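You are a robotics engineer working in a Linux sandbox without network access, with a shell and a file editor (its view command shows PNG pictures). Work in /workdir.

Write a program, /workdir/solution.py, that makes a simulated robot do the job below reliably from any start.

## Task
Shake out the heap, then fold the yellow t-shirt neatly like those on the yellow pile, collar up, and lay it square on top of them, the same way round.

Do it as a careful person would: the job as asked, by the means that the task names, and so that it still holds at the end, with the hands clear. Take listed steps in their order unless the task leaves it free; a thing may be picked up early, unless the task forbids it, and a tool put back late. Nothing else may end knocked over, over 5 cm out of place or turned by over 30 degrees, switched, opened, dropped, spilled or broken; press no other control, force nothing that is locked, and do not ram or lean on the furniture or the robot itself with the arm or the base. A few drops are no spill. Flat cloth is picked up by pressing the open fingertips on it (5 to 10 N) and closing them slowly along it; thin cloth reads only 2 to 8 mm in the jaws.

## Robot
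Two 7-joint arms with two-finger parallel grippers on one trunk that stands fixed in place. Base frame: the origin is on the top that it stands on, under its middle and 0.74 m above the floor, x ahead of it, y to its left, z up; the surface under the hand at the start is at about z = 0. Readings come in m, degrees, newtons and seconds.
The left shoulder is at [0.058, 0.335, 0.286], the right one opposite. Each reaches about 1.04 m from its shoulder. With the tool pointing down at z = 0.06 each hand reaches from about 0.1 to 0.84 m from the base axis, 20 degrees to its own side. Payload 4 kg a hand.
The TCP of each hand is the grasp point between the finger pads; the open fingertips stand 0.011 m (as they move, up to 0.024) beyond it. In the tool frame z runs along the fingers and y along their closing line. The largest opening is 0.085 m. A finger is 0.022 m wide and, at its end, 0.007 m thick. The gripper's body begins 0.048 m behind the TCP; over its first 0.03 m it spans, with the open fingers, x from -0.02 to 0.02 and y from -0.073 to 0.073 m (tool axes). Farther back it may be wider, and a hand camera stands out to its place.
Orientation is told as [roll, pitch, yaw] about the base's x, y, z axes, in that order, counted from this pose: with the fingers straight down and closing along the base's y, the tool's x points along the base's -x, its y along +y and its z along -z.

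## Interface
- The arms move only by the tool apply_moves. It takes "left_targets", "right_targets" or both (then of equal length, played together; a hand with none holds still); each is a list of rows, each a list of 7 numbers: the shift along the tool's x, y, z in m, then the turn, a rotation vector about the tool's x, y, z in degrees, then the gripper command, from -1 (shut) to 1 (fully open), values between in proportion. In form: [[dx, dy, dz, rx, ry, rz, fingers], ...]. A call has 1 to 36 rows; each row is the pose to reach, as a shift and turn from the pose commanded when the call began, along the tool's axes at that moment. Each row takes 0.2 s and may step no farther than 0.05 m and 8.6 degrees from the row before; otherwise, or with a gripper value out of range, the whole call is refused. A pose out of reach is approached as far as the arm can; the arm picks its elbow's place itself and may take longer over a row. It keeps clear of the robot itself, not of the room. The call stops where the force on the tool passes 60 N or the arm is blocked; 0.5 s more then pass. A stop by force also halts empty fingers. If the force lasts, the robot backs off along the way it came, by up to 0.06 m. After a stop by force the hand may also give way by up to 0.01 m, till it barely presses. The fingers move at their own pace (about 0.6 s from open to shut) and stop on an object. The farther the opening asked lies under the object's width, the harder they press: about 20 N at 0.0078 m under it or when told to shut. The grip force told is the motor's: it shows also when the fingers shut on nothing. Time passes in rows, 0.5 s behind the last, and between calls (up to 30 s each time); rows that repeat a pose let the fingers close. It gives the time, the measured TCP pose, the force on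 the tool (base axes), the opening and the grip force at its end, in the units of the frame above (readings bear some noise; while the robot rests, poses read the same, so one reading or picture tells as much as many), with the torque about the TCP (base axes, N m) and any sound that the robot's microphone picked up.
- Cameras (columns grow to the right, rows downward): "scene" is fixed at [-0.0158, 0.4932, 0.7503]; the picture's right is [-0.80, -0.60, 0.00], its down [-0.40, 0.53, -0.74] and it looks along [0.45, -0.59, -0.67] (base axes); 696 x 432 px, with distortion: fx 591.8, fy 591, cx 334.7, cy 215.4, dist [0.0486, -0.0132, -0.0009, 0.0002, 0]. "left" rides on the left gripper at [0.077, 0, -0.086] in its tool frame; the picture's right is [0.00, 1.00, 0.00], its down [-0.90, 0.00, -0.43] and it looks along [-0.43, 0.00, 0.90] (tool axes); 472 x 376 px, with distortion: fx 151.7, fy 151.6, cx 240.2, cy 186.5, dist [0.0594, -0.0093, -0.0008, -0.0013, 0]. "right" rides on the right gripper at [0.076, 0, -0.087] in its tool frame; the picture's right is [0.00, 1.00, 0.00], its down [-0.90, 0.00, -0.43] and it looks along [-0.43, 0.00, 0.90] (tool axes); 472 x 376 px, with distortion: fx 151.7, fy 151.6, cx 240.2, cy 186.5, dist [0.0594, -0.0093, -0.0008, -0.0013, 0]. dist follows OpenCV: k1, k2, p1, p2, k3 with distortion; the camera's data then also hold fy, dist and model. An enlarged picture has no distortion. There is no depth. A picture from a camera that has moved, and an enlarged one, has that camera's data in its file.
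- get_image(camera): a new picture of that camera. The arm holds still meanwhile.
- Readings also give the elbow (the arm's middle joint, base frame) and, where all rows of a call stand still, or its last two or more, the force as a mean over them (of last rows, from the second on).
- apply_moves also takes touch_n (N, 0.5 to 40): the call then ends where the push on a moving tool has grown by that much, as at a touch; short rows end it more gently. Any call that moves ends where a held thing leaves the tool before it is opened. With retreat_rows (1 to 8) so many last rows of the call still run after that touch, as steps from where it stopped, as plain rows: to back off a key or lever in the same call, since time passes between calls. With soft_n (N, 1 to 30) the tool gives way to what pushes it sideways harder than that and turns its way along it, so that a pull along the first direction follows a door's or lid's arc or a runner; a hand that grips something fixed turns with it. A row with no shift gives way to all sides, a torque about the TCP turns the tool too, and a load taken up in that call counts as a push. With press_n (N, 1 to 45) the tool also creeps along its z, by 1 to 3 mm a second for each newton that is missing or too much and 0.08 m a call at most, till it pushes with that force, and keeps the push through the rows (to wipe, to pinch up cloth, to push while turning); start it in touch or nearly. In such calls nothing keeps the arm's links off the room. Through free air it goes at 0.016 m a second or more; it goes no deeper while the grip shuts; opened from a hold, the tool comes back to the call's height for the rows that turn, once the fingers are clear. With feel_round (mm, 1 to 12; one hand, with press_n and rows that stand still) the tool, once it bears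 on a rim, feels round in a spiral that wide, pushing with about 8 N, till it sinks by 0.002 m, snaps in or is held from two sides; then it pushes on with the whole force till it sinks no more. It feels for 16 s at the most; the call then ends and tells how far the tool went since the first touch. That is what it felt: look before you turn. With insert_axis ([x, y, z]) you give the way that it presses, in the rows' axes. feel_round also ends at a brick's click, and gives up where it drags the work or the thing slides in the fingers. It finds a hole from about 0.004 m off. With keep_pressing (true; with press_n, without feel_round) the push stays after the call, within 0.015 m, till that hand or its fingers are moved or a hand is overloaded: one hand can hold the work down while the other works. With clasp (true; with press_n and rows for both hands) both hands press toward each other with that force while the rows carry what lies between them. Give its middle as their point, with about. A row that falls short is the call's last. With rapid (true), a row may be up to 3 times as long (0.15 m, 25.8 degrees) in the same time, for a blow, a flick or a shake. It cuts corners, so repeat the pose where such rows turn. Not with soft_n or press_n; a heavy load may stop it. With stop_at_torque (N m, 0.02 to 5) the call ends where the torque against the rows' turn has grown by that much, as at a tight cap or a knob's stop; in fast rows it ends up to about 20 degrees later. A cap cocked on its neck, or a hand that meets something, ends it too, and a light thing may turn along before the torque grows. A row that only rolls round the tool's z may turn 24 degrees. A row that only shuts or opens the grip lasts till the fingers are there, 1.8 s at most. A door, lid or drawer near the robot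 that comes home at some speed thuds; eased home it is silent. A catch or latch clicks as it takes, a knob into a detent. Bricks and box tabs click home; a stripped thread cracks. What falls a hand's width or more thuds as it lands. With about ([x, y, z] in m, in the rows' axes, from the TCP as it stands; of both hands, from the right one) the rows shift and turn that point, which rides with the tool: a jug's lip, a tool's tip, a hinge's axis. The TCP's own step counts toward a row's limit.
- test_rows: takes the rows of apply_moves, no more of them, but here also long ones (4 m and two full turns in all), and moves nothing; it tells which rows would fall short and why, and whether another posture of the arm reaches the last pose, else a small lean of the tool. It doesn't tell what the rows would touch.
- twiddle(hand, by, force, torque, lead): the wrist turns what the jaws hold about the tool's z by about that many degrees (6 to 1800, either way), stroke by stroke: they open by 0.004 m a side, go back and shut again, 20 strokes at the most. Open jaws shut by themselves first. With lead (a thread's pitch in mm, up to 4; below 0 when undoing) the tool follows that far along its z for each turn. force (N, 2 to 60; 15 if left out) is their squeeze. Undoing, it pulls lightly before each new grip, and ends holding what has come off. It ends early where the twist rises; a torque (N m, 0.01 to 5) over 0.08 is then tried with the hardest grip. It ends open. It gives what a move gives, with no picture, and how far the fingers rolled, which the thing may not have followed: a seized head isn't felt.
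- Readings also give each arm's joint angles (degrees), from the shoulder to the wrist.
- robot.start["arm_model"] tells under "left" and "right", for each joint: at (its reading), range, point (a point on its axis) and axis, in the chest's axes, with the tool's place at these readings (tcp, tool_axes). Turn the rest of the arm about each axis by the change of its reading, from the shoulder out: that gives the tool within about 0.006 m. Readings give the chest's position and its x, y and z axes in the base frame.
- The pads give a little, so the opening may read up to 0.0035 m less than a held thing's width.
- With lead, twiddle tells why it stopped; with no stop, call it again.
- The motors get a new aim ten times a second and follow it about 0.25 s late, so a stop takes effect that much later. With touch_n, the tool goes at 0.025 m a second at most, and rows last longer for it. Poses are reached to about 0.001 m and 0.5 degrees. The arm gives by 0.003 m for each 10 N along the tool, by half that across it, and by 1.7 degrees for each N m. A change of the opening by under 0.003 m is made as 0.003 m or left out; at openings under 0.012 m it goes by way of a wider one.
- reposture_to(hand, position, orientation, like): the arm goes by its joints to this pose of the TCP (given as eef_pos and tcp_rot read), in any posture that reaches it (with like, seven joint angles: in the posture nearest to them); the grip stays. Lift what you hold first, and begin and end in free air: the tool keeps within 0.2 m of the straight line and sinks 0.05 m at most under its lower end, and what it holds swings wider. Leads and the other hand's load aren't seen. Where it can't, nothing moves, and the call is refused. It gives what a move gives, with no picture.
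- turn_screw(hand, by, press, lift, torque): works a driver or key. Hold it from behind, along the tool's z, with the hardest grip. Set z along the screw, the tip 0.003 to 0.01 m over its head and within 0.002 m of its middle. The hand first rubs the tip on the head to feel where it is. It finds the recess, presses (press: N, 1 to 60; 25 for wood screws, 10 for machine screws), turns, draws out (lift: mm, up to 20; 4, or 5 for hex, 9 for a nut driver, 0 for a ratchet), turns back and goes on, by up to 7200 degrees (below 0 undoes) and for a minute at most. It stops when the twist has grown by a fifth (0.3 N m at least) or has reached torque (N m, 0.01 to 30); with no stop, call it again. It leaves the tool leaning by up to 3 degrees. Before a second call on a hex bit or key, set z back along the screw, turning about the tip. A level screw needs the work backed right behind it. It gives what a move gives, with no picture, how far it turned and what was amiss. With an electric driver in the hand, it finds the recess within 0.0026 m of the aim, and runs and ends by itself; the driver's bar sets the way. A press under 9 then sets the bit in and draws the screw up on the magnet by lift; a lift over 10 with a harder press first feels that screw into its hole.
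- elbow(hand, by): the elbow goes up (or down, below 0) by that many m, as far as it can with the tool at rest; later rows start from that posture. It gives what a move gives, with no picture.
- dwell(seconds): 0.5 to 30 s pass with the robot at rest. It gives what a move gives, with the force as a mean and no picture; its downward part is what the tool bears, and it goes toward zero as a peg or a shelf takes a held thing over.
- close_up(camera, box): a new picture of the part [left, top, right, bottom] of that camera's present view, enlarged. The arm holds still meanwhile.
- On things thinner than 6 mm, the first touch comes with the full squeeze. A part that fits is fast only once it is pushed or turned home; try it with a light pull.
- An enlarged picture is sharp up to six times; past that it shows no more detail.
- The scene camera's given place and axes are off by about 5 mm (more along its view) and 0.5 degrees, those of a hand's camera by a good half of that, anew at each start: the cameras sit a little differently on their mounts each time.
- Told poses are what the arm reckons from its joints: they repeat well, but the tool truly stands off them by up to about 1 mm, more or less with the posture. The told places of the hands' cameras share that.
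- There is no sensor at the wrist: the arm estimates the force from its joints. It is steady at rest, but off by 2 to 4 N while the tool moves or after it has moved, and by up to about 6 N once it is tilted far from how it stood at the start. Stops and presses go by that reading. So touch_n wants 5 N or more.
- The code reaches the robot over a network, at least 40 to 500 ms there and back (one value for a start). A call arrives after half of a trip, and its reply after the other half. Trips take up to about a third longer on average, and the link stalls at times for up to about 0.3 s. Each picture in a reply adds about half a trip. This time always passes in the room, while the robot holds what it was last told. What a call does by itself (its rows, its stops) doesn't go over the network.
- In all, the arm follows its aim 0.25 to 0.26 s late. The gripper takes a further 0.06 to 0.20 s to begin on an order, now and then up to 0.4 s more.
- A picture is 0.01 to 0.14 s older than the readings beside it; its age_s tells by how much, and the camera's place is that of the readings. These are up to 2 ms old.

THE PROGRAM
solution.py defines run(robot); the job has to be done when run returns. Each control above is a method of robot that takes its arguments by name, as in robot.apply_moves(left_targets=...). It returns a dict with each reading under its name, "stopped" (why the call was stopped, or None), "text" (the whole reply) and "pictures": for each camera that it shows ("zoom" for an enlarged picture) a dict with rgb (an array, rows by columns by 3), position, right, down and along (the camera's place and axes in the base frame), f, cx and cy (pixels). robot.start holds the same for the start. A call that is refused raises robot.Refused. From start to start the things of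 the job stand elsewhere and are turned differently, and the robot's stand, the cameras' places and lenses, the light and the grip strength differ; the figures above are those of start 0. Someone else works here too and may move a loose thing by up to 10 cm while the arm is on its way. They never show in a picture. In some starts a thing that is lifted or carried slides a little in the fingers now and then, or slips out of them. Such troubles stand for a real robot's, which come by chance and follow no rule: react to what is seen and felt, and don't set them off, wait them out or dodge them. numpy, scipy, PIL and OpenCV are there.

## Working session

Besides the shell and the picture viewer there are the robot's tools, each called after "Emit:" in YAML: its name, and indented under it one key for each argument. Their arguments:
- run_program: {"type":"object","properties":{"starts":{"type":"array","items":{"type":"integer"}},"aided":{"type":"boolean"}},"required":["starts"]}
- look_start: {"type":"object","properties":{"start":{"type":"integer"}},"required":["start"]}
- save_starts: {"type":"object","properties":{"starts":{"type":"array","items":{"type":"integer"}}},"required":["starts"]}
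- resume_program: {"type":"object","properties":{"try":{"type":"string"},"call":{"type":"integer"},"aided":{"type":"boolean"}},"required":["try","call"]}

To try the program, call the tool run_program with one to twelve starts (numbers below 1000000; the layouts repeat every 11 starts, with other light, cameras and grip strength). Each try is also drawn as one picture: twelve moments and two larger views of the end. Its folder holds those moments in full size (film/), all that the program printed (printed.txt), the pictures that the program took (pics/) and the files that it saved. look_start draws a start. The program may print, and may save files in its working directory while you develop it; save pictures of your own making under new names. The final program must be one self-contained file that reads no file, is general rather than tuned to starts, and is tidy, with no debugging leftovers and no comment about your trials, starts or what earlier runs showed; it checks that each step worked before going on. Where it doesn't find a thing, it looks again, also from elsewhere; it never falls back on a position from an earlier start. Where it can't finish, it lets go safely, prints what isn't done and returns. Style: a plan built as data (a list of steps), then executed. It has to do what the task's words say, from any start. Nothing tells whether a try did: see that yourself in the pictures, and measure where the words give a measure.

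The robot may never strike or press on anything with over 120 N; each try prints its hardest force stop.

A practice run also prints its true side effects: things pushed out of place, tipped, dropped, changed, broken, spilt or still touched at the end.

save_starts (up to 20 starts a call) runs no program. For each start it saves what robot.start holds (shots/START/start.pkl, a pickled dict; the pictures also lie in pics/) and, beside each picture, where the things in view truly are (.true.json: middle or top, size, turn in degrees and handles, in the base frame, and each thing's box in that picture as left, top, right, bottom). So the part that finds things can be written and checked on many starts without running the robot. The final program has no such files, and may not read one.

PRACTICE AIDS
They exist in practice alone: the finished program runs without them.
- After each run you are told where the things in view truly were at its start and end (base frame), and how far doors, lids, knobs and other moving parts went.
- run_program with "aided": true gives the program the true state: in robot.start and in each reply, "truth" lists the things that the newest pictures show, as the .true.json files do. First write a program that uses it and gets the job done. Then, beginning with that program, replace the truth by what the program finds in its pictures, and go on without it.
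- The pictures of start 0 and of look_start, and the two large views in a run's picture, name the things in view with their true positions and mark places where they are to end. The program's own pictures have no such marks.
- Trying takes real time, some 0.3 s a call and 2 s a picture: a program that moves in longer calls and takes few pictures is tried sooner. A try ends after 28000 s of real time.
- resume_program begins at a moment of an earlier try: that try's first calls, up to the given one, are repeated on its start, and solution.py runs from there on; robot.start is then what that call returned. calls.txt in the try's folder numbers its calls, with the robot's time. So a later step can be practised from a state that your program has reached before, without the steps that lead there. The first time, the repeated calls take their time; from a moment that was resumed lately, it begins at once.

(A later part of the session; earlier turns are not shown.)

```bash
cd /workdir && cat src/c_see.py src/d_room.py src/e_cloth.py
```

```text
# ---------------------------------------------------------------- pictures

def disc(radius):
    return cv2.getStructuringElement(cv2.MORPH_ELLIPSE, (2 * radius + 1,) * 2)


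def morph(mask, operation, radius):
    return cv2.morphologyEx(mask.astype(np.uint8), operation, disc(radius)).astype(bool)


def blur(image, sigma):
    return cv2.GaussianBlur(image.astype(np.float32), (0, 0), sigma)


def pieces(mask, least):
    """The connected parts of a mask that have so many cells, the largest first."""
    labels, _ = ndimage.label(mask)
    sizes = np.bincount(labels.ravel())[1:]
    return [labels == k + 1 for k in np.argsort(-sizes) if sizes[k] >= least]


def project(picture, points):
    """Columns and rows of points in a hand's picture, and which of them it shows."""
    offset = points - picture["position"]
    depth = offset @ picture["along"]
    x, y = (np.clip(offset @ picture[axis] / np.maximum(depth, 1e-3), -2, 2)
            for axis in ("right", "down"))
    past_fingers = (y < 0.12) | (abs(x) > 0.42 + 1.6 * y) | (abs(x) < 0.3) & (y < 0.55)
    shown = (depth > 0.01) & past_fingers
    if "dist" in picture:
        k1, k2, p1, p2, _ = picture["dist"]
        r2 = np.minimum(x * x + y * y, 4.5)
        gain = 1 + k1 * r2 + k2 * r2 * r2
        x, y = (x * gain + 2 * p1 * x * y + p2 * (r2 + 2 * x * x),
                y * gain + 2 * p2 * x * y + p1 * (r2 + 2 * y * y))
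    column = picture["f"] * x + picture["cx"]
    row = picture.get("fy", picture["f"]) * y + picture["cy"]
    height, width = picture["rgb"].shape[:2]
    shown &= (column > 1) & (column < width - 2) & (row > 1) & (row < height - 2)
    return column.astype(np.float32), row.astype(np.float32), shown


def brightness(picture):
    return np.log(picture["rgb"].astype(np.float32) + 25).mean(-1)


def is_yellow(rgb):
    hue, saturation, value = cv2.split(cv2.cvtColor(rgb, cv2.COLOR_RGB2HSV))
    return (hue >= 15) & (hue <= 32) & (saturation > 120) & (value > 35)


class Place(namedtuple("Place", "centre angle")):
    """A frame on the table. For a shirt, its first axis points from the hem to the collar."""

    def at(self, ahead, left=0.0):
        axis = toward(self.angle)
        return (self.centre + axis * np.asarray(ahead)[..., None]
                + across(axis) * np.asarray(left)[..., None])

    def local(self, xy):
        axis = toward(self.angle)
        return np.stack([dot(xy - self.centre, axis), dot(xy - self.centre, across(axis))], -1)


class Grid:
    """Square cells on the table, about the centre of a place."""

    def __init__(self, place, half, cell):
        self.place, self.half, self.cell = place, half, cell
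        self.ticks = np.arange(-half, half + cell / 2, cell)
        self.xy = place.at(*np.meshgrid(self.ticks, self.ticks, indexing="ij"))

    def index(self, xy):
        return (self.place.local(xy) + self.half) / self.cell

    def sample(self, field, xy):
        index = np.moveaxis(self.index(xy), -1, 0)
        return ndimage.map_coordinates(field, index, output=float, order=1, mode="nearest")

    def view(self, picture, z=0.0, image=None):
        """A picture as it falls on the cells at a height, and which cells it shows."""
        column, row, shown = project(picture, raised(self.xy, z))
        image = picture["rgb"] if image is None else image
        return cv2.remap(image, column, row, cv2.INTER_LINEAR), shown

    def clearance(self, mask):
        """The distance of each cell from the mask, below zero inside it."""
        if not mask.any():
            return np.full(mask.shape, 2 * self.half)
        return self.cell * (ndimage.distance_transform_edt(~mask)
                            - ndimage.distance_transform_edt(mask))


# ---------------------------------------------------------------- the room

MAP = Grid(Place(vec(0.2, 0), 0.0), 0.8, 0.005)
CLUTTER_TOP = 0.045


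def yellow_things(pictures):
    """Masks of the yellow things on the map, as most pictures see them."""
    views = [MAP.view(picture, 0.025) for picture in pictures]
    votes = sum(is_yellow(rgb) & shown for rgb, shown in views)
    count = sum(shown.astype(int) for _, shown in views)
    return pieces(morph(votes > 0.4 * np.maximum(count, 1), cv2.MORPH_OPEN, 2), 300)


def plain_surfaces(pictures):
    """Masks of the bare table and of each wall, from pairs of pictures taken at once.

    Both are free of edges, but only on the table does the faint shading of a pair agree.
    """
    edges, shades, seen = [], [], []
    for picture in pictures:
        light = blur(np.log(picture["rgb"] + 25.0), 1.1)
        edge = np.sqrt((cv2.Sobel(light, -1, 1, 0) ** 2 + cv2.Sobel(light, -1, 0, 1) ** 2).mean(-1))
        layers, shown = MAP.view(picture, 0.0, np.dstack([edge / 8, light.mean(-1)]))
        edges.append(layers[..., 0])
        shades.append(layers[..., 1])
        seen.append(shown & (length(MAP.xy - picture["position"][:2]) < 0.75))
    usual_edge = np.ma.median(np.ma.array(edges, mask=~np.array(seen)), axis=0).filled(1)
    plain = morph(usual_edge < 0.014, cv2.MORPH_OPEN, 3)
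    inner = morph(plain, cv2.MORPH_ERODE, 3)
    shading = []
    for edge, shade, shown in zip(edges, shades, seen):
        weight = inner & shown & (edge < 0.03)
        fine, coarse = (blur(shade * weight, s) / (blur(weight, s) + 1e-6) for s in (1.5, 5))
        shading.append(np.clip(fine - coarse, -0.01, 0.01) * weight)
    first, second = np.array(shading[0::2]), np.array(shading[1::2])
    shared = (first != 0) & (second != 0)
    table, walls = np.zeros_like(plain), []
    for piece in pieces(plain, 100):
        a, b = first[shared & piece], second[shared & piece]
        if a @ b > 0.45 * np.sqrt((a @ a) * (b @ b)):
            table |= piece
        elif piece.sum() > 3000 and len(a) > 1000:
            walls.append(piece)
    return table, walls


def wall_distance(wall):
    """How far each cell of the map lies in front of the straight foot of a wall."""
    normals = toward(np.arange(0, 360, 1.0))
    feet = np.quantile(MAP.xy[wall][::7] @ normals.T, 0.01, axis=0)
    return feet.max() - 0.037 - MAP.xy @ normals[feet.argmax()]


def surface_points(pictures):
    """Points in space on which several pictures, taken near one another, agree."""
    main = pictures[0]
    details = [blur(light, 1.2) - blur(light, 3.2) for light in map(brightness, pictures)]
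    energy = blur(details[0] ** 2, 3)
    height, width = energy.shape
    pixels = np.stack(np.meshgrid(np.arange(width), np.arange(height)), -1).astype(np.float32)
    lens = vec((main["f"], 0, main["cx"]), (0, main["fy"], main["cy"]), (0, 0, 1))
    flat = cv2.undistortPoints(pixels.reshape(-1, 1, 2), lens, vec(*main["dist"]))
    rays = main["along"] + flat.reshape(height, width, 2) @ vec(main["right"], main["down"])
    usable = project(main, main["position"] + rays)[2] & (energy > 0.02 ** 2) & (rays[..., 2] < -0.2)
    rays /= np.maximum(-rays[..., 2:], 0.2)
    best, found = np.zeros((height, width)), np.zeros((height, width, 3))
    for z in np.arange(-0.03, 0.33, 0.012):
        points, match = main["position"] + rays * (main["position"][2] - z), usable
        for picture, detail in zip(pictures[1:], details[1:]):
            column, row, shown = project(picture, points)
            other = cv2.remap(detail, column, row, cv2.INTER_LINEAR)
            likeness = blur(details[0] * other, 3) / np.sqrt(energy * blur(other ** 2, 3) + 1e-9)
            match = np.minimum(match, likeness * shown)
        better = match > best
        best[better], found[better] = match[better], points[better]
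    return found[best > 0.85]


class Room:
    """Where the table is bare, and where low things, tall things and walls stand."""

    def __init__(self, pictures, points, yellow):
        table, walls = plain_surfaces(pictures)
        cloth = morph(yellow, cv2.MORPH_DILATE, 7)
        tops = np.zeros(table.shape)
        cells = np.clip(MAP.index(points[:, :2]).round().astype(int), 0, len(tops) - 1)
        np.maximum.at(tops, tuple(cells.T), points[:, 2])
        tops[cloth | (trunk_distance(raised(MAP.xy, 0.1)) < 0.04)] = 0
        tall = np.zeros_like(table)
        for piece in pieces(morph(tops > 0.08, cv2.MORPH_CLOSE, 2), 80):
            tall |= piece
        self.top = tops[tall].max(initial=0) + 0.02
        self.from_tall = MAP.clearance(tall)
        self.from_walls = np.min([wall_distance(wall) for wall in walls] + [np.ones(tops.shape)], 0)
        self.table = (morph(table | cloth, cv2.MORPH_CLOSE, 5) & (self.from_tall > 0.04)
                      & (self.from_walls > 0) & (trunk_distance(raised(MAP.xy, 0.03)) > 0.01))
        self.from_clutter = MAP.clearance(~self.table)

    def set_pile(self, pile):
        covered = (abs(pile.local(MAP.xy)) < PILE_SIZE / 2 + 0.012).all(-1)
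        self.from_clutter = MAP.clearance(~self.table | covered)

    def crowding(self, centres, radii):
        """How much too near the balls of a lower arm are to low things, tall things and walls."""
        xy, z = centres[..., :2], centres[..., 2]
        low = np.maximum(MAP.sample(self.from_clutter, xy) + 0.012, z - CLUTTER_TOP)
        tall = np.maximum(MAP.sample(self.from_tall, xy), z - self.top)
        swinging = 0.025 * (np.arange(len(radii)) >= len(HAND_BALLS))
        return [excess(radii - low) / 0.007, excess(radii + 0.035 - tall) / 0.006,
                excess(radii + 0.03 + swinging - MAP.sample(self.from_walls, xy)) / 0.005]


# ---------------------------------------------------------------- the shirts

PILE_SIZE = vec(0.2, 0.18)           # a folded shirt: collar to fold, side to side
PILE_TOP = 0.04
NECKLINE = 0.025                     # least contrast of a front neckline
STITCHING = 0.045                    # and of a hem's stitches
HALF_LENGTH, HALF_WIDTH = 0.195, 0.146
SHIRT_AREA = 0.11
FOLD_LINE = 0.085                    # the side folds, from the middle of the shirt
STRIP_GRIP = 0.07                    # the two grips on the folded strip, from its middle


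class Outline:
    """A yellow thing in a picture, seen from above."""

    def __init__(self, picture, grid, mask, shown):
        self.picture, self.grid, self.mask = picture, grid, mask
        self.points = grid.xy[mask]
        self.centre = self.points.mean(0)
        self.area = len(self.points) * grid.cell ** 2
        rim = morph(mask, cv2.MORPH_DILATE, 2)
        self.whole = shown[rim].all() and not (rim[[0, -1]].any() or rim[:, [0, -1]].any())
        self.edge = grid.xy[mask & ~ndimage.binary_erosion(mask)]

    def covers(self, xy):
        return self.grid.sample(self.mask.view(np.uint8), xy)

    def farthest(self, score):
        """The point of the edge that scores most."""
        return self.edge[np.argmax(score)]

    def inside(self, tip):
        """The spot at which to pinch a tip."""
        return self.points[length(self.points - tip) < 0.03].mean(0)

    def corners(self):
        """The sharp tips of the outline."""
        kernel = disc(15).astype(np.float32)
        share = cv2.filter2D(self.mask.astype(np.float32), -1, kernel / kernel.sum())
        share = self.grid.sample(share, self.edge)
        found = []
        for k in np.argsort(share):
            if share[k] < 0.42 and all(length(self.edge[k] - tip) > 0.04 for tip in found):
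                found.append(self.edge[k])
        return found

    def rectangle(self):
        """The place and size of the smallest rectangle around it."""
        centre, size, angle = cv2.minAreaRect(self.edge.astype(np.float32))
        return Place(vec(*centre), angle), vec(*size) + self.grid.cell


def find_outline(picture, centre, z, half, other=None):
    """The outline of the yellow thing about a point, leaving out a folded other; None if there is none."""
    grid = Grid(Place(centre, 0.0), half, 0.002)
    rgb, shown = grid.view(picture, z)
    yellow = is_yellow(rgb) & shown
    if other:
        eye = picture["position"]
        for level in (0.0, PILE_TOP):
            xy = eye[:2] + (grid.xy - eye[:2]) * (eye[2] - level) / (eye[2] - z)
            yellow &= (abs(other.local(xy)) > PILE_SIZE / 2 + 0.008).any(-1)
    found = pieces(morph(yellow, cv2.MORPH_OPEN, 2), 1500)
    if not found:
        return None
    nearness = np.exp(-(length(grid.xy - centre) / 0.15) ** 2)
    mask = max(found, key=lambda piece: nearness[piece].sum())
    return Outline(picture, grid, ndimage.binary_fill_holes(mask), shown)


def neckline_contrast(picture, collar, z):
    """How dark a line runs where a front neckline would, below a place at the collar's tips."""
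    sweep, size = np.meshgrid(np.linspace(-65, 65, 41), np.linspace(0.04, 0.095, 45))
    light, best = blur(brightness(picture), 0.8), 0.0
    for ahead, left, wide in itertools.product((-0.01, 0, 0.01), np.linspace(-0.012, 0.012, 7),
                                               (0.72, 0.8, 0.9)):
        curve = toward(sweep) * size[..., None]
        xy = collar.at(ahead - curve[..., 0], left + wide * curve[..., 1])
        column, row, _ = project(picture, raised(xy, z))
        rings = cv2.remap(light, column, row, cv2.INTER_LINEAR)
        rings = ndimage.gaussian_filter1d(rings, 4, axis=0) - rings
        best = max(best, np.median(rings, 1)[5:-5].max())
    return best


def as_folded(outline, z, tolerance):
    """The place of a neatly folded shirt with its collar ahead, or None if the outline is no such thing."""
    place, size = outline.rectangle()
    ways = [Place(place.centre, wrapped(place.angle + 90 * k)) for k in range(4)]
    contrast = [neckline_contrast(outline.picture, Place(way.at(size[k % 2] / 2), way.angle), z)
                for k, way in enumerate(ways)]
    best = np.argmax(contrast)
    neat = (outline.whole and contrast[best] > NECKLINE and outline.area > 0.82 * size.prod()
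            and abs(np.roll(size, best) - PILE_SIZE).max() < tolerance)
    return ways[best] if neat else None


def patch(place, ahead, left):
    """Points that fill a rectangle, given by its ranges in a place's frame."""
    return place.at(*np.meshgrid(np.linspace(*ahead, 15), np.linspace(*left, 15)))


def stitching(outline, hem, half):
    """How dark a line runs all along an edge, a finger's breadth inside it."""
    stations = np.linspace(0.02 - half, half - 0.02, 48)
    edge = np.polyval(np.polyfit(stations, extent(outline, hem, 0, stations)[:, 0], 3), stations)
    xy = hem.at(edge + np.linspace(0.002, 0.022, 21)[:, None], stations)
    column, row, _ = project(outline.picture, raised(xy, 0.004))
    light = cv2.remap(brightness(outline.picture), column, row, cv2.INTER_LINEAR)
    light = ndimage.gaussian_filter1d(light.reshape(21, 8, 6).mean(-1), 0.8, axis=0)
    dark = np.minimum(light[:-8], light[8:]) - light[4:-4]
    return np.sort(dark.max(0))[1] * (abs(edge).max() < 0.025)


def find_hem(outline):
    """The place of a shirt whose hem lies open in the outline, or None."""
    best, found = 0.16, None
    for a, b in itertools.permutations(outline.corners(), 2):
        half = length(a - b) / 2
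        if not 0.11 < half < 0.16:
            continue
        hem = Place((a + b) / 2, bearing(a - b) - 90)
        wrong = (2 * (1 - outline.covers(patch(hem, (0.015, 0.15), (0.012 - half, half - 0.012))).mean())
                 + outline.covers(patch(hem, (-0.045, -0.018), (-half, half))).mean()
                 + sum(outline.covers(patch(hem, (0, 0.12), (side * 0.165, side * 0.19))).mean()
                       for side in (1, -1)) / 2
                 + abs(half - HALF_WIDTH) * 3)
        if wrong < 1 and stitching(outline, hem, half) > STITCHING:
            wrong /= 6
        if wrong < best:
            best, found = wrong, Place(hem.at(HALF_LENGTH), hem.angle)
    return found


def extent(outline, place, axis, stations):
    """Where the cloth begins and ends along an axis of a place, at stations on the other axis."""
    points = place.local(outline.points)
    rows = [points[abs(points[:, 1 - axis] - station) < 0.004, axis] for station in stations]
    return np.array([(row.min(), row.max()) if len(row) else (0, 0) for row in rows])


def centred(outline, place, stations):
    """A shirt's place, set true by its sides at stations along it, and by its hem."""
    slope, offset = theilslopes(extent(outline, place, 1, stations).mean(1), stations)[:2]
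    place = Place(place.at(0, offset), place.angle + np.degrees(np.arctan(slope)))
    hem = np.median(extent(outline, place, 0, np.linspace(-0.07, 0.07, 7))[:, 0])
    return Place(place.at(hem + HALF_LENGTH), place.angle)


def through_collar(outline, place):
    """A shirt's place, turned toward the point about which its shoulders mirror one another."""
    stations, shifts = np.arange(-0.13, 0.131, 0.002), np.arange(-0.025, 0.026, 0.001)[:, None]
    tops, out = extent(outline, place, 0, stations)[:, 1], np.arange(0.02, 0.1, 0.004)
    uneven = np.interp(shifts + out, stations, tops) - np.interp(shifts - out, stations, tops)
    uneven -= np.outer(uneven @ out / (out @ out), out)
    foot = place.at(-0.12)
    angle = bearing(place.at(HALF_LENGTH, shifts[abs(uneven).sum(1).argmin(), 0]) - foot)
    return Place(foot + toward(angle) * 0.12, angle)


def steady_extent(outline, place, axis, stations):
    """The extent of the cloth, unswayed by small nicks in its edge."""
    return np.median([extent(outline, place, axis, stations + off) for off in (-0.006, 0, 0.006)], 0)


def open_shirt(outline, hem):
    """The place of a shirt whose whole body lies open beyond a hem, or None."""
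    place = centred(outline, hem, np.linspace(-0.17, -0.06, 9))
    body = outline.covers(patch(place, (-0.18, 0.135), (-0.125, 0.125))).mean()
    if body < 0.97 or abs(place.local(outline.points)[:, 0].max() - HALF_LENGTH) > 0.03:
        return None
    return through_collar(outline, place)


def face_of(outline, shirt):
    """0 for an open shirt that lies face down, 1 for one that lies face up."""
    points = shirt.local(outline.points)
    collar = Place(shirt.at(points[abs(points[:, 1]) < 0.07, 0].max()), shirt.angle)
    return int(neckline_contrast(outline.picture, collar, 0.004) > NECKLINE)


def lies_flat(outline, shirt):
    """Whether an open shirt lies at its full length and breadth, with both sleeves showing."""
    points = shirt.local(outline.points)
    body = outline.covers(patch(shirt, (-0.18, 0.135), (-0.125, 0.125))).mean()
    sleeves = min(((points[:, 1] * side > HALF_WIDTH + 0.004) & (points[:, 0] > 0.03)).sum()
                  for side in SIDES)
    return (body > 0.985 and abs(points[:, 0].max() - HALF_LENGTH) < 0.02
            and sleeves * outline.grid.cell ** 2 > 0.0006)


def hem_corners(outline, place):
    """Where the side seams meet the hem, or the turned-in corners just above it."""
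    hem = extent(outline, place, 0, SIDES * (HALF_WIDTH - 0.03))[:, 0]
    corners = []
    for start, side in zip(hem, SIDES):
        stations = start + np.arange(0, 0.04, 0.005)
        reach = (extent(outline, place, 1, stations + 0.02) * side).max(1)
        first = np.argmax(reach > reach.max() - 0.012)
        corners.append(place.at(stations[first], side * reach[first]))
    return vec(*corners)


def folded_to(outline, place, side):
    """Whether a shirt lies smooth and straight, with one side folded in."""
    stations = np.linspace(-0.175, 0.15, 27)
    edge = extent(outline, place, 1, stations)[:, int(side > 0)] * side
    ends = np.median(extent(outline, place, 0, np.linspace(-0.06, 0.06, 7)), 0)
    return abs(edge - FOLD_LINE).max() < 0.02 and abs(abs(ends) - HALF_LENGTH).max() < 0.03


def next_tips(outline, left_at):
    """Two tips by which to lift a shirt that was last laid down by one or two of its tips."""
    farthest = outline.farthest
    if len(left_at) == 1:
        far = farthest(length(outline.edge - left_at[0]))
        return far, farthest(length(outline.edge - far))
    line = Place(left_at.mean(0), bearing(left_at[0] - left_at[1]))
    along, depth = line.local(outline.edge).T
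    depth = depth * np.sign(line.local(outline.centre)[1])
    corners = [farthest(depth + side * 0.55 * along) for side in (1, -1)]
    depths = abs(line.local(vec(*corners))[:, 1])
    if length(corners[0] - corners[1]) > 0.17 and depths.min() > 0.24:
        return corners
    far = farthest(depth)
    return far, farthest(length(outline.edge - far) - 2 * excess(depth - 0.05))
```

```bash
cd /workdir && cat src/f_haul.py src/g_layout.py
```

```text
# ---------------------------------------------------------------- moving cloth, as data

THINNEST, FIRM = 0.0002, 0.001       # the least openings that tell of cloth, and of a good grip

# How to take cloth: the way out over its edge (None if any will do), the fingers' opening, their
# lean toward the cloth, the least thickness to be caught, their height, and their push in N.
Grip = namedtuple("Grip", "outward opening lean thick floor press", defaults=(None, 0.04, 0, FIRM, 0.0, 7))
# A place on the way of the gripped points, with the turn of the cloth since it was taken.
Stop = namedtuple("Stop", "points z turn lean slack", defaults=(0, (0, 0), CARRYING))
# Where and how to take cloth; way(points, hands) gives the stops that take it up and lay it down.
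# On the way it may be stretched to a span.
Haul = namedtuple("Haul", "points grip way hands span", defaults=(None, None))
Hold = namedtuple("Hold", "cost hands yaws")

SIDE_GRIPS = vec(-0.177, 0.09)       # along the shirt: at the hem and at the sleeve
BITE = 0.03                          # cloth taken into the fingers at an edge
SHORTFALL = 0.02                     # of the shoulders from the hem, so that both can be taken
TIP_SPAN = 0.41                      # between the hands when they lay two far tips
TIP_LINE = 0.125                     # where far tips are laid, ahead of the middle of a place


def route_of(stops, hold):
    """The hands' aims at the stops; a hand whose yaw is None turns as suits its arm."""
    return [{hand: aim(xy, z, natural_yaw(hand, xy) if yaw is None else yaw + stop.turn, stop.slack, lean)
             for hand, yaw, xy, z, lean in zip(hold.hands, hold.yaws, stop.points, stop.z * vec(1, 1),
                                               stop.lean + 0 * stop.points)}
            for stop in stops]


def taking(points, grip):
    """The stop at which the open fingers stand on the cloth, the inner one on its point."""
    if grip.outward is None:
        return Stop(points, grip.floor + 0.007, slack=PLUCKING)
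    sine = np.sin(np.radians(grip.lean))
    return Stop(points + grip.outward * grip.opening / 2,
                grip.floor + 0.005 + (grip.opening / 2 + 0.007) * sine,
                lean=-grip.outward * grip.lean, slack=PINCHING)


def aside(hand):
    return aim(vec(0.27, 0.38 * SIDES[hand]), 0.38, 180, LOOSE)


def best_hold(haul, room):
    """The hands and yaws that do a haul with the least strain."""
    points, grip = haul.points, haul.grip
    holds = [Hold(1e4, None, None)]
    for hands in [haul.hands] if haul.hands else itertools.permutations((0, 1), len(points)):
        if len(hands) == 2 and abs(crossing(*points[list(hands)])) > 115:
            continue
        up, down = haul.way(points, hands)
        stops = [taking(points, grip)] + up[1:] + down
        hanging = np.concatenate([stop.points for stop in stops])
        brushing = ((excess(0.08 - MAP.sample(room.from_tall, hanging)) / 0.01) ** 2).sum()
        choices = [[None]] * len(hands)
        if grip.outward is not None:
            for k, hand in enumerate(hands):
                naturals = vec(*(natural_yaw(hand, (stop.points - WRIST * np.sin(np.radians(stop.lean)))[k])
                                 - stop.turn for stop in stops))
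                yaws = wrapped(bearing(grip.outward + 0 * points)[k] + SIDES * 90, naturals.mean())
                twists = abs(yaws[:, None] - naturals).max(1)
                choices[k] = yaws[twists <= max(twists.min(), 165)]
        for yaws in itertools.product(*choices):
            if not cameras_meet(points, yaws):
                route = route_of(stops, Hold(0, hands, yaws))
                aims = [[stage.get(hand) or aside(hand) for hand in (0, 1)] for stage in route]
                path, cost = fit_path(aims, partial(strain, room=room), 0.3)
                holds.append(Hold(cost + brushing + (8 * excess(strain(path, room).max() - 2)) ** 2,
                                  hands, yaws))
    return min(holds, key=lambda hold: hold.cost)


def cameras_meet(points, yaws):
    """Whether two hands near one another have their cameras on the sides that face each other."""
    return (None not in yaws and len(points) == 2 and span_of(points) < 0.2
            and (toward(vec(*yaws)) @ (points[0] - points[1]) * SIDES > 0).all())


def span_of(points):
    return length(points[0] - points[1])


def widened(stops, span):
    """The stops with their two points set a span apart."""
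    return [stop._replace(points=stop.points.mean(0) + unit(stop.points - stop.points.mean(0)) * span / 2)
            for stop in stops]


def uncrossed(points, hands):
    """Two points in the order in which the hands reach them without crossing."""
    return points if abs(crossing(*points[list(hands)])) < 90 else points[::-1]


def swing(start, end, z, hands, lean=vec(0, 0)):
    """Stops that carry two points to two others, turning so that the arms do not cross."""
    middles = vec(start.mean(0), end.mean(0))
    lines = vec(start[0] - start[1], end[0] - end[1])
    crossed = vec(*(crossing(*points[list(hands)]) for points in (start, end)))
    naturals = bearing(lines) - crossed
    turn = crossed[1] - crossed[0] + wrapped(naturals[1] - naturals[0])
    count = int(abs(turn) / 30) + 1
    stops = []
    for part in np.arange(1, count + 1) / count:
        share = vec(1 - part, part)
        half = toward(bearing(lines[0]) + turn * part) * (share @ length(lines)) / 2
        stops.append(Stop(share @ middles + SIDES[:, None] * half, z, turn * part, lean * part))
    return stops


def lifting(points, inward, z):
    """Stops that peel cloth off the table until it hangs, moving a little toward its middle."""
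    return [Stop(points + inward * 0.4, z * 0.4), Stop(points + inward * 0.9, z)]


def laying(points, inward, depth, floor, turn, pointing, drag=0.03, leans=(0, 15, 30)):
    """Stops that lay hanging cloth down, so that it trails inward from the points."""
    return [Stop(points + inward * (depth + drag), floor + depth, turn, pointing * leans[0]),
            Stop(points + inward * depth * 0.35, floor + depth * 0.3, turn, pointing * leans[1]),
            Stop(points, floor + 0.012, turn, pointing * leans[2], LAYING)]


def trailing(point, grip, zone, side, depth):
    """The haul that lifts the shirt by one point and lays it across the zone as a strip."""
    end, inward = zone.at(0.07, vec(side * (depth / 2 - 0.04))), across(toward(zone.angle)) * -side

    def way(points, hands):
        return ([Stop(points, 0.2), Stop(points, depth), Stop(zone.at(0.04, vec(0)), depth)],
                laying(end, inward, depth - 0.08, 0.0, 0, inward))
    return Haul(point[None], grip, way)


def spreading(points, grip, centre, ends, goal, depth, hands, longest, sideways=False):
    """The haul that lifts the shirt by two points and lays it down in a goal.

    ends(hands) gives the points at which the hands are to end if the cloth lets them part so far.
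    The fingers end pointing along the cloth, or sideways toward one another.
    """
    def way(start, order):
        end, z = ends(order), depth + 0.04
        inward = goal.centre - end.mean(0)
        span = np.clip(span_of(start) - 0.01, 0.17, span_of(end) - 0.02)
        up = lifting(start, centre - start.mean(0), z)
        up += swing(up[-1].points, widened([Stop(end + inward, z)], span)[0].points, z, order)
        pointing = unit(end.mean(0) - end if sideways else inward)
        return up, laying(end, unit(inward), depth, 0.0, up[-1].turn, pointing)
    return Haul(points, grip, way, hands, longest)


def by_tips(points, centre, zone, depth=0.32):
    ends = zone.at(TIP_LINE, SIDES * TIP_SPAN / 2)
    return spreading(points, Grip(), centre, partial(uncrossed, ends), zone, depth, None, 0.45)


def by_hem(corners, shirt, goal, hands):
    """The haul that lays a shirt by its side seams at the hem, which keeps both plies even."""
    outward = SIDES[:, None] * across(toward(shirt.angle))
    points, span = corners + toward(shirt.angle) * 0.02 - outward * 0.024, 0.262
    ends = goal.at(0.018 - HALF_LENGTH, SIDES * span / 2)
    return spreading(points, Grip(outward, 0.032), shirt.centre, lambda _: ends, goal, 0.38, hands, span, True)


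def turning_over(shirt, goal, hands):
    """The haul that turns a shirt over. The end that is held flops back, so it is not the hem."""
    ahead, span = 0.11, 0.24
    ends = goal.at(ahead, -SIDES * span / 2)
    return spreading(shirt.at(ahead, SIDES * span / 2), Grip(), shirt.centre, lambda _: ends, goal,
                     HALF_LENGTH + ahead, hands, span)


def folding(points, grip, crease, floor):
    """The haul that turns a flap over, in an arc about the crease."""
    reach = (points - crease) @ grip.outward
    ends = points - 2 * reach[:, None] * grip.outward

    def way(start, hands):
        stops = []
        for part in np.linspace(0, 1, 7)[1:]:
            gone = (1 - np.cos(np.pi * part)) / 2
            z = (floor + 0.004) * gone + 0.78 * reach * np.sin(np.pi * part)
            stops.append(Stop(start + (ends - start) * gone, z, 0, grip.outward * 36 * part, LAYING))
        return stops[:3], stops[3:]
    return Haul(points, grip, way)


def side_fold(shirt, side, edges=vec(HALF_WIDTH, 0.19)):
    """The haul that folds in one side, by its edges at the hem and at the sleeve."""
    grip = Grip(across(toward(shirt.angle)) * side, 0.036)
    return folding(shirt.at(SIDE_GRIPS, side * (edges - BITE)), grip, shirt.at(0, side * FOLD_LINE), 0.008)


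def half_fold(strip, grips=SIDES * STRIP_GRIP, hem=-HALF_LENGTH, shoulders=vec(0.172, 0.172)):
    """The haul that lays the shoulders just short of the hem."""
    crease = strip.at((hem + shoulders + SHORTFALL) / 2, grips)
    return folding(strip.at(shoulders - BITE, grips), Grip(toward(strip.angle), 0.04), crease, 0.014)


def transfer(bundle, pile, hem=0.09, depth=0.165):
    """The haul that takes a folded shirt by its hem and shoulders and lays it on the pile."""
    grip = Grip(toward(bundle.angle), 0.042, 7, 0.005)
    back, z = -toward(pile.angle), PILE_TOP + depth + 0.05

    def way(start, hands):
        end = pile.at(PILE_SIZE[0] / 2 - 0.042, SIDES * span_of(start) / 2)
        up = lifting(start, -grip.outward * depth / 2, z)
        up += swing(up[-1].points, end, z, hands, back * 40)
        down = laying(end, back, depth, PILE_TOP + 0.01, up[-1].turn, back, 0.0, (50, 45, 40))
        return up + [down[0]._replace(z=z)], down
    return Haul(bundle.at(hem - SHORTFALL - BITE, SIDES * STRIP_GRIP), grip, way)


# ---------------------------------------------------------------- where to work

ORDERS = (0, 1), (1, 0)              # the hands that take a shirt's left and right side


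class Layout:
    """Chooses where and which way round the shirt is to lie."""

    EXTRA_LAY = 12                   # the cost of taking it up once more
    # Points on one half of a shirt's rim, and within it.
    RIM = vec((-0.195, 0.05), (-0.195, 0.1), (-0.195, 0.146), (-0.14, 0.146), (-0.08, 0.146),
              (-0.02, 0.146), (0.025, 0.19), (0.1, 0.225), (0.135, 0.17), (0.16, 0.12),
              (0.195, 0.05), (-0.1, 0.04), (0.05, 0.04))
    # Where the two hands pass while they open it, and while they lay it by the hem and fold it.
    OPENING = [((ahead, left), (ahead, -left))
               for ahead, left in ((-0.2, 0.22), (-0.08, 0.205), (0.02, 0.205), (0.125, 0.205), (-0.18, 0.13))]
    FOLDING = ([((ahead, left), (ahead, -left))
                for ahead, left in ((-0.18, 0.13), (0.22, 0.13), (-0.18, 0.072), (0.16, 0.072))]
               + [((-0.18, side * hem), (0.07, side * cuff))
                  for side in SIDES for hem, cuff in ((0.13, 0.205), (0.05, 0))])

    def __init__(self, room, pile):
        self.room, self.pile = room, pile
        self.zone = min(self.candidates(self.OPENING, 8), key=self.opening)
        self.places = self.candidates(self.FOLDING, 18)
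        extra = np.concatenate([self.cramping(place) for place in self.places]) + self.EXTRA_LAY
        # By order of the hands and place: the costs of holding its hem and its shoulders.
        self.hems = np.array([self.hem_holds(place) for place in self.places]).T
        self.shoulders = np.array([[best_hold(turning_over(place, Place(place.centre, place.angle + 180), hands),
                                              room).cost for place in self.places] for hands in ORDERS])
        # By face (down, up) and place: what is still to pay if it lies flat, and if it does not yet.
        self.flat = vec([self.finishing(place) for place in self.places], [1e4] * len(self.places))
        self.loose = np.full_like(self.flat, 1e4)
        for face in (0, 1) * 3:
            relaid = self.hems + (self.hems + self.flat[face]).min(1, keepdims=True)
            self.loose[face] = relaid.min(0) + extra
            turned = self.shoulders + (self.shoulders[::-1] + self.loose[1 - face]).min(1, keepdims=True)
            self.flat[face] = np.min([self.flat[face], self.loose[face], turned.min(0) + extra], 0)

    def candidates(self, passes, count):
        """The places that look best by a rough reckoning, at most one for each direction."""
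        ticks = np.arange(0.2, 0.66, 0.01), np.arange(-0.4, 0.41, 0.01)
        centres = np.stack(np.meshgrid(*ticks), -1).reshape(-1, 2)
        ranked = []
        for angle in range(0, 360, 15):
            effort = self.cramping(Place(centres, angle)) + self.reaching(Place(centres, angle), passes)
            ranked.append((effort.min(), Place(centres[effort.argmin()], angle)))
        ranked.sort(key=lambda entry: entry[0])
        return [place for effort, place in ranked[:count] if effort < 3 * ranked[0][0] + 60]

    def cramping(self, place):
        """The cost of a shirt's nearness to other things, above all to the pile."""
        cost = 0
        for (ahead, left), side in itertools.product(self.RIM, SIDES):
            xy = np.atleast_2d(place.at(ahead, side * left))
            from_pile = (abs(self.pile.local(xy)) - PILE_SIZE / 2).max(-1)
            cost = cost + ((excess(0.025 - MAP.sample(self.room.from_clutter, xy)) / 0.014) ** 2
                           + (excess(0.035 - from_pile) / 0.012) ** 2)
        return cost

    def reaching(self, place, passes):
        """A rough cost of the hands' passing pairs of points in a place."""
        def one(hand, xy):
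            reach = length(xy - SHOULDERS[hand, :2])
            tall = np.minimum(MAP.sample(self.room.from_tall, xy),
                              MAP.sample(self.room.from_walls, xy) + 0.03)
            return ((excess(reach - 0.62) / 0.06) ** 2 + (excess(0.32 - reach) / 0.05) ** 2
                    + (excess(0.15 - tall) / 0.04) ** 2 + (excess(0.1 - tall) / 0.01) ** 2
                    + (excess(0.13 - trunk_distance(raised(xy, 0.08))) / 0.025) ** 2)

        def both(left, right):
            return one(0, left) + one(1, right) + (excess(abs(crossing(left, right)) - 60) / 20) ** 2

        pairs = [[np.atleast_2d(place.at(*point)) for point in pair] for pair in passes]
        return sum(np.minimum(both(a, b), both(b, a)) for a, b in pairs)

    def opening(self, zone):
        """The cost of working a shirt open in a zone."""
        tips = by_tips(zone.at(TIP_LINE, SIDES * TIP_SPAN / 2), zone.centre, zone)
        return (1.5 * (self.cramping(zone) + self.reaching(zone, self.OPENING)).item()
                + best_hold(tips, self.room).cost + min(self.hem_holds(zone)) / 2
                + (zone.centre[1] / 0.08) ** 2)

    def hem_holds(self, shirt):
        """The costs of laying a shirt by its hem, in either order of the hands."""
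        corners = shirt.at(-HALF_LENGTH, SIDES * HALF_WIDTH)
        return [best_hold(by_hem(corners, shirt, shirt, hands), self.room).cost for hands in ORDERS]

    def finishing(self, shirt):
        """The cost of folding a shirt that lies face down, and of taking it to the pile."""
        hauls = [side_fold(shirt, side) for side in SIDES]
        hauls += [half_fold(shirt), transfer(Place(shirt.at(-0.105), shirt.angle + 180), self.pile)]
        return self.cramping(shirt).item() + sum(best_hold(haul, self.room).cost for haul in hauls)

    def next_lay(self, corners, hem, face, shirt):
        """The best next lay: its cost, its haul and whether it turns the shirt over.

        The face is None while it is unknown, and so is the shirt's place unless it lies open.
        """
        choices = []
        for order, hands in enumerate(ORDERS):
            ways = [(partial(by_hem, corners, hem), self.hems[order], False,
                     self.flat.mean(0) if face is None else self.flat[face])]
            if shirt:
                ways.append((partial(turning_over, shirt), self.shoulders[1 - order], True, self.loose[1 - face]))
            for lay, holds, turns, rest in ways:
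                for index in (holds + rest).argsort()[:4]:
                    haul = lay(self.places[index], hands)
                    choices.append((best_hold(haul, self.room).cost + rest[index], haul, turns))
        return min(choices, key=lambda choice: choice[0])
```

```bash
cd /workdir && cat src/h_handle.py src/i_job.py
```

```text
# ---------------------------------------------------------------- moving cloth, by hand

class Handler(Arms):
    """Looks at cloth, takes it, stretches and shakes it and lets it go."""

    TAUT = 4.5                       # the pull of stretched cloth on both hands together, in N

    def travel(self, goals, opening=None, clear=0.13):
        """Rises, crosses over and comes down at {hand: aim}. A hand without an aim stands aside."""
        route = [{}, {}, {}, {}]
        for hand, now in enumerate(self.poses()):
            goal = goals.get(hand) or aside(hand)
            up, over = (vec(*pose[:2], max(pose[2], clear), *pose[3:]) for pose in (now, goal.pose))
            aims = (Aim(up, CARRYING), Aim((up + over) / 2, LOOSE),
                    Aim(over, np.maximum(goal.slack, CARRYING)), goal)
            for stage, one in zip(route, aims):
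                stage[hand] = one
        self.go(route, opening=opening)

    def viewpoint(self, target, distance):
        """The hand and pose from which a camera looks best at a point on the table."""
        now, choices = self.poses(), []
        for hand, tilt, turn in itertools.product((0, 1), (0, -12, 12, 24, 36), range(-90, 91, 30)):
            lean = unit(target - SHOULDERS[hand, :2]) * tilt
            pose = vec(0, 0, 0, natural_yaw(hand, target) + turn, *lean)
            axes = tool_axes(pose)
            pose[:3] = raised(target, 0) - axes[2] * (distance - 0.11) - axes[0] * 0.05
            pair = np.array([pose if other == hand else aside(other).pose for other in (0, 1)])
            cost = ((strain(pair, self.room) ** 2).sum() + (tilt / 15) ** 2
                    + abs(pose[3] - now[hand, 3]) / 150)
            choices.append((cost, hand, pose))
        return min(choices, key=lambda choice: choice[0])[1:]

    def close_up(self, hand, target, radius):
        picture = self.picture(hand)
        ring = raised(target + toward(np.arange(0, 360, 30)) * radius, 0.02)
        column, row, _ = project(picture, ring)
        height, width = picture["rgb"].shape[:2]
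        box = np.clip((column.min(), row.min(), column.max(), row.max()), 0, (width, height) * 2)
        reply = self.robot.close_up(camera=HANDS[hand], box=box.astype(int).tolist())
        return reply["pictures"]["zoom"]

    def look(self, target, radius, z, other=None):
        """The outline of the yellow thing about a point; looks again until it is all in view."""
        outline = None
        for _ in range(3):
            hand, pose = self.viewpoint(target, min(0.56, 0.2 + 1.35 * radius))
            self.travel({hand: Aim(pose, VIEWING)})
            self.untwist()
            outline = find_outline(self.close_up(hand, target, radius), target, z, radius + 0.1, other)
            if outline and outline.whole:
                break
            target, radius = (outline.centre, radius + 0.04) if outline else (target, radius + 0.1)
        if not outline:
            raise Trouble("no yellow cloth is in view")
        return outline

    def openings(self, hands, opening):
        return np.where(np.isin((0, 1), hands), opening, self.opening)

    def check_hold(self, hands):
        if min(self.width(hand) for hand in hands) < THINNEST:
            raise Trouble("a hand holds no cloth")

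    def pinch(self, grip, hands, outward):
        """Presses the open fingers on the cloth and shuts them, the inner one nearly at rest."""
        start, shift = self.poses(), np.zeros((2, 6))
        shift[:, :2] = 0.2 * tool_axes(start)[:, 1, :2] if grip.outward is None else -0.6 * outward
        shift[:, 2] = -np.sin(np.radians(grip.lean))
        shares = [0, 0, 0, 0, 0.2, 0.4, 0.6, 0.8, 1, 1, 1]
        self.play([start + shift * share * grip.opening / 2 for share in shares],
                  [self.openings(hands, grip.opening * (1 - share)) for share in shares],
                  hands, **({"press_n": grip.press} if grip.press else {}))

    def take(self, points, grip, hold):
        """Takes hold of the cloth; a hand that misses it tries farther in. Gives the gripped points."""
        self.travel(route_of([taking(points, grip)], hold)[0], self.openings(hold.hands, grip.opening))
        start, hands, outward = self.poses(), hold.hands, np.zeros((2, 2))
        if grip.outward is not None:
            outward[list(hands)] = grip.outward
        for tries in (1, 2, 3):
            self.pinch(grip, hands, outward)
            hands = tuple(hand for hand in hands if self.width(hand) < (grip.thick if tries < 3 else FIRM))
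            if not hands:
                return self.gripped(hold)
            if tries == 3 or not grip.press:
                raise Trouble("a hand caught no cloth")
            grip = grip._replace(opening=grip.opening + 0.008)
            start[:, :2] -= outward * 0.005
            over = start + vec(0, 0, 0.015, 0, 0, 0)
            self.play([over] * 3 + [start], self.openings(hands, grip.opening), hands)

    def gripped(self, hold):
        return self.poses()[list(hold.hands), :2]

    def carry(self, stops, hold, **options):
        self.check_hold(hold.hands)
        self.go(route_of(stops, hold), **options)

    def stretch(self, longest):
        """Draws the hands apart until the cloth between them is taut. Gives the span to keep."""
        step, line = longest / 25, unit(np.subtract(*self.poses()[:, :3]))
        slack = (self.force(1) - self.force(0)) @ line
        for _ in range(16):
            poses = self.poses()
            span = length(np.subtract(*poses[:, :3]))
            if span > longest - step / 2 or (self.force(1) - self.force(0)) @ line - slack > self.TAUT:
                break
            poses[:, :3] += SIDES[:, None] * line * step / 2
            self.go([{hand: Aim(pose, LAYING) for hand, pose in enumerate(poses)}], rest=1)
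        return span - step / 2

    def shake(self, hands):
        """Jerks the cloth: up and down in one hand, to and fro between two."""
        start, strokes = self.poses(), np.zeros((2, 2, 6))
        strokes[:, hands, 2] = -0.08 if len(hands) == 1 else -0.03
        if len(hands) == 2:
            strokes[..., :2] = 0.07 * SIDES[:, None, None] * across(unit(np.subtract(*start[:, :2])))
        stroke = strokes[(strain(start + strokes, self.room) ** 2).sum(-1).argmin()]
        self.play([start + stroke * share for share in (1, 0, 1, 0, 1, 0, 0)], hands=hands, rapid=True)

    def let_go(self, hands, opening=0.03):
        """Opens with the lower finger at rest, and draws the fingers out along their length."""
        start = self.poses()
        _, closing, forward = np.moveaxis(tool_axes(start), 1, 0)
        upper = np.c_[closing * np.clip(closing[:, 2:] * 5, -1, 1) * opening / 2, np.zeros((2, 3))]
        self.play([start + upper * share for share in (0.5, 1, 1)], self.openings(hands, opening), hands)
        back = start + upper - np.c_[forward * 0.04, np.zeros((2, 3))]
        self.go([{hand: Aim(back[hand] + vec(0, 0, z, 0, 0, 0), slack) for hand in hands}
                 for z, slack in ((0.004, LAYING), (0.06, CARRYING))], speed=0.6)


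# ---------------------------------------------------------------- the job

# Where the hands look round from: x, distance from the middle, turn and forward lean.
STATIONS = vec((0.3, 0.24, 120, 0), (0.3, 0.24, 50, 0), (0.3, 0.26, 0, 26), (0.3, 0.17, 0, 26),
               (0.23, 0.215, 0, 26))
EASY, HARDEST = 70, 900              # costs of holds
MOST_LIFTS = 16


class Job:
    """What is known of the room and the shirt, and the steps that change it."""

    def __init__(self, robot):
        self.arms = Handler(robot)
        self.pile = self.layout = None
        self.centre = None           # where the shirt is thought to be
        self.left_at = None          # the points at which it was last let go
        self.shirt = None            # its place, once it lies flat
        self.outline = None          # and its outline then
        self.surveys = 0

    def survey(self):
        arms = self.arms
        start, pictures = arms.poses(), []
        arms.go([{hand: aim(pose[:2], max(pose[2], 0.34), pose[3], CARRYING)
                  for hand, pose in enumerate(start)}])
        self.surveys += 1
        for x, y, turn, lean in STATIONS + (self.surveys - 1) * vec(-0.02, 0.06, 15, 0):
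            arms.go([{hand: aim(vec(x, y * SIDES[hand]), 0.43, 180 + np.sign(start[hand, 3] - 180) * turn,
                                (0.01, 0.01, 10, 8, 8), (lean, 0)) for hand in (0, 1)}])
            pictures += [arms.picture(hand) for hand in (0, 1)]
        things = yellow_things(pictures)
        points = np.concatenate([surface_points(pictures[4 + hand::2]) for hand in (0, 1)])
        arms.room = Room(pictures, points, np.any(things, 0))
        for thing in things[:2]:
            outline = arms.look(MAP.xy[thing].mean(0), 0.17, 0.03)
            pile = as_folded(outline, PILE_TOP, 0.04)
            if pile:
                self.pile = pile
            else:
                self.centre = outline.centre
        if self.pile is None or self.centre is None:
            raise Trouble("the pile and the heap were not both found")
        arms.room.set_pile(self.pile)
        self.layout = Layout(arms.room, self.pile)

    def look(self, radius=0.29, z=0.005):
        outline = self.arms.look(self.centre, radius, z, self.pile)
        self.centre = outline.centre
        return outline

    def take(self, *choices):
        """Takes hold for the easiest haul of the first list of hauls that has an easy one.

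        Gives the haul, the hold, and the stops that take the cloth up and lay it down.
        """
        tried = []
        for hauls in choices:
            tried += [(best_hold(haul, self.arms.room), haul) for haul in hauls]
            hold, haul = min(tried, key=lambda pair: pair[0].cost)
            if hold.cost < EASY:
                break
        if hold.cost > HARDEST:
            raise Trouble("the cloth lies where the hands cannot take it")
        return (haul, hold, *haul.way(self.arms.take(haul.points, haul.grip, hold), hold.hands))

    def shake_and_lay(self, haul, hold, up, down):
        """Lifts the shirt, stretches it if two hands hold it, shakes it and lays it down again."""
        arms = self.arms
        self.centre = up[-1].points.mean(0)
        arms.carry(up, hold)
        if haul.span:
            down = widened(down, min(arms.stretch(haul.span), span_of(down[0].points)))
        arms.shake(hold.hands)
        arms.carry(down, hold)
        self.left_at = arms.gripped(hold)
        self.centre = (down[0].points + down[-1].points).mean(0) / 2
        arms.let_go(hold.hands)

    def lift(self, *choices):
        self.shake_and_lay(*self.take(*choices))

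    def by_one(self, points, grip=Grip(), depth=0.5):
        return [trailing(point, grip, self.layout.zone, side, depth) for point in points for side in SIDES]

    def shake_out(self):
        """Lifts the shirt by its middle, from the table or from the pile, and shakes it."""
        on_pile = length(self.centre - self.pile.centre) < 0.08
        for floor in PILE_TOP + vec(0.014, 0.008, 0.003) if on_pile else (0.033, 0.02, 0.008):
            try:
                self.lift(self.by_one([self.centre], Grip(opening=0.055, floor=floor, press=0), 0.45))
                return
            except Trouble:
                self.put_down()
                if not on_pile:
                    self.look(0.2, 0.03)
        raise Trouble("the heap was not caught")

    def open_further(self, outline, history):
        """Lifts the shirt by two far tips; by one if it is bunched or two have gained nothing."""
        history.append((len(self.left_at), outline.area))
        hands, areas = zip(*history)
        far = outline.inside(outline.farthest(length(outline.edge - self.left_at.mean(0))))
        tips = vec(*(outline.inside(tip) for tip in next_tips(outline, self.left_at)))
        bunched = hands[-1] == 1 and hands[-2:] != (1, 1) and span_of(tips) < 0.37
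        stuck = hands[-3:] == (2, 2, 2) and areas[-1] < 1.08 * areas[-3]
        if bunched or stuck:
            self.lift(self.by_one([far]), self.by_one(tips))
        else:
            depth = abs((outline.edge - tips[0]) @ across(unit(tips[0] - tips[1]))).max()
            self.lift([by_tips(tips, outline.centre, self.layout.zone, np.clip(depth + 0.05, 0.32, 0.41))],
                      self.by_one(tips))

    def spread(self):
        """Works the shirt open until it lies flat and face down where it can be folded."""
        history, face, laid, rumpled, patience = [], None, False, 0, 15
        for _ in range(MOST_LIFTS):
            outline = self.look()
            hem = find_hem(outline)
            shirt = hem and open_shirt(outline, hem)
            face = face_of(outline, shirt) if shirt else face
            flat = shirt and lies_flat(outline, shirt)
            rumpled = 0 if flat else rumpled + laid * (1 if outline.area > 0.8 * SHIRT_AREA else 2)
            try:
                if not hem or rumpled > 1 and not (shirt and face):
                    face, laid, rumpled = None, False, 0
                    self.open_further(outline, history)
                    continue
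                cost, haul, turns = self.layout.next_lay(hem_corners(outline, hem), hem, face, shirt)
                if flat and laid and face == 0:
                    if self.layout.finishing(shirt) < cost + patience:
                        self.shirt, self.outline = shirt, outline
                        return
                    patience *= 5
                history, laid = [], not turns
                if turns:
                    face, rumpled = 1 - face, 0
                self.lift([haul])
            except Trouble:
                face, laid = None, False
                self.put_down()
        raise Trouble("the shirt did not come open")

    def fold(self, haul):
        _, hold, up, down = self.take([haul])
        self.arms.carry(up + down, hold, speed=0.6, rest=1)
        self.arms.let_go(hold.hands)

    def fold_side(self, side):
        edges = (steady_extent(self.outline, self.shirt, 1, SIDE_GRIPS) * side).max(1)
        self.fold(side_fold(self.shirt, side, np.maximum(edges, HALF_WIDTH - 0.02)))
        self.outline = self.look(0.25)
        if not folded_to(self.outline, self.shirt, side):
            raise Trouble("a side is not folded straight")

    def fold_in_half(self):
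        strip = centred(self.outline, self.shirt, np.linspace(-0.18, 0.12, 16))
        grips = steady_extent(self.outline, strip, 1, vec(0.14))[0, ::-1] - SIDES * 0.014
        self.fold(half_fold(strip, grips, *steady_extent(self.outline, strip, 0, grips).T))
        self.centre = strip.at(-0.1)
        self.outline = self.look(0.17, 0.01)
        self.shirt = as_folded(self.outline, 0.02, 0.03)
        if not self.shirt:
            raise Trouble("the shirt is not folded neatly")

    def find_pile_again(self):
        for radius in (0.15, 0.25):
            pile = as_folded(self.arms.look(self.pile.centre, radius, 0.03, self.shirt), PILE_TOP, 0.04)
            if pile:
                self.pile = pile
                self.arms.room.set_pile(pile)
                return
        raise Trouble("the pile is not to be seen")

    def lay_on_pile(self):
        arms = self.arms
        hem = steady_extent(self.outline, self.shirt, 0, SIDES * STRIP_GRIP)[:, 1]
        _, hold, up, down = self.take([transfer(self.shirt, self.pile, hem)])
        arms.carry(up + down[:1], hold, rest=3)
        arms.carry(down[1:], hold, speed=0.55)
        self.centre = self.pile.centre
        arms.let_go(hold.hands, 0.04)
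        top = as_folded(arms.look(self.pile.centre, 0.17, 0.05), PILE_TOP + 0.02, 0.03)
        if not top or length(top.centre - self.pile.centre) > 0.02 or abs(wrapped(top.angle - self.pile.angle)) > 10:
            raise Trouble("the shirt does not lie square on the pile")

    def put_down(self):
        """Lays what the hands still hold across the free table, and opens them."""
        arms = self.arms
        shut = [hand for hand in (0, 1) if arms.opening[hand] == 0]
        with contextlib.suppress(Trouble, arms.robot.Refused):
            for hand in shut:
                if arms.width(hand) >= THINNEST and arms.poses()[hand, 2] > 0.1:
                    arms.play([arms.poses()] * 3, arms.openings([1 - hand], 0.04), [1 - hand])
                    arms.go([{hand: Aim(arms.poses()[hand], CARRYING), 1 - hand: aside(1 - hand)}])
                    hold = Hold(0, (hand,), (None,))
                    haul = self.by_one(arms.gripped(hold))[hand]
                    up, down = haul.way(haul.points, hold.hands)
                    self.shake_and_lay(haul, hold, up[1:], down)
                    return
        with contextlib.suppress(Trouble, arms.robot.Refused):
            arms.let_go(tuple(shut) or (0, 1))


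# A step, and the step to go back to if it fails.
Step = namedtuple("Step", "name action arguments fallback")
SURVEY, SHAKE, SPREAD = "find the pile and the heap", "shake out the heap", "spread the shirt face down"
PLAN = [
    Step(SURVEY, Job.survey, (), SURVEY),
    Step(SHAKE, Job.shake_out, (), SHAKE),
    Step(SPREAD, Job.spread, (), SPREAD),
    Step("fold in one side", Job.fold_side, (1,), SPREAD),
    Step("fold in the other side", Job.fold_side, (-1,), SPREAD),
    Step("fold the collar down to the hem", Job.fold_in_half, (), SPREAD),
    Step("find the pile again", Job.find_pile_again, (), "find the pile again"),
    Step("lay the shirt on the pile", Job.lay_on_pile, (), SHAKE),
]
SETBACKS = 6                         # failed steps after which the job is given up


def run(robot):
    job, names, index, setbacks = Job(robot), [step.name for step in PLAN], 0, 0
    while index < len(PLAN):
        step = PLAN[index]
        try:
            step.action(job, *step.arguments)
            index += 1
        except (Trouble, robot.Refused) as trouble:
            job.put_down()
            setbacks += 1
            if setbacks == SETBACKS:
                print(f"Not done: {', '.join(names[index:])} ({trouble}).")
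                return
            index = names.index(step.fallback)
```

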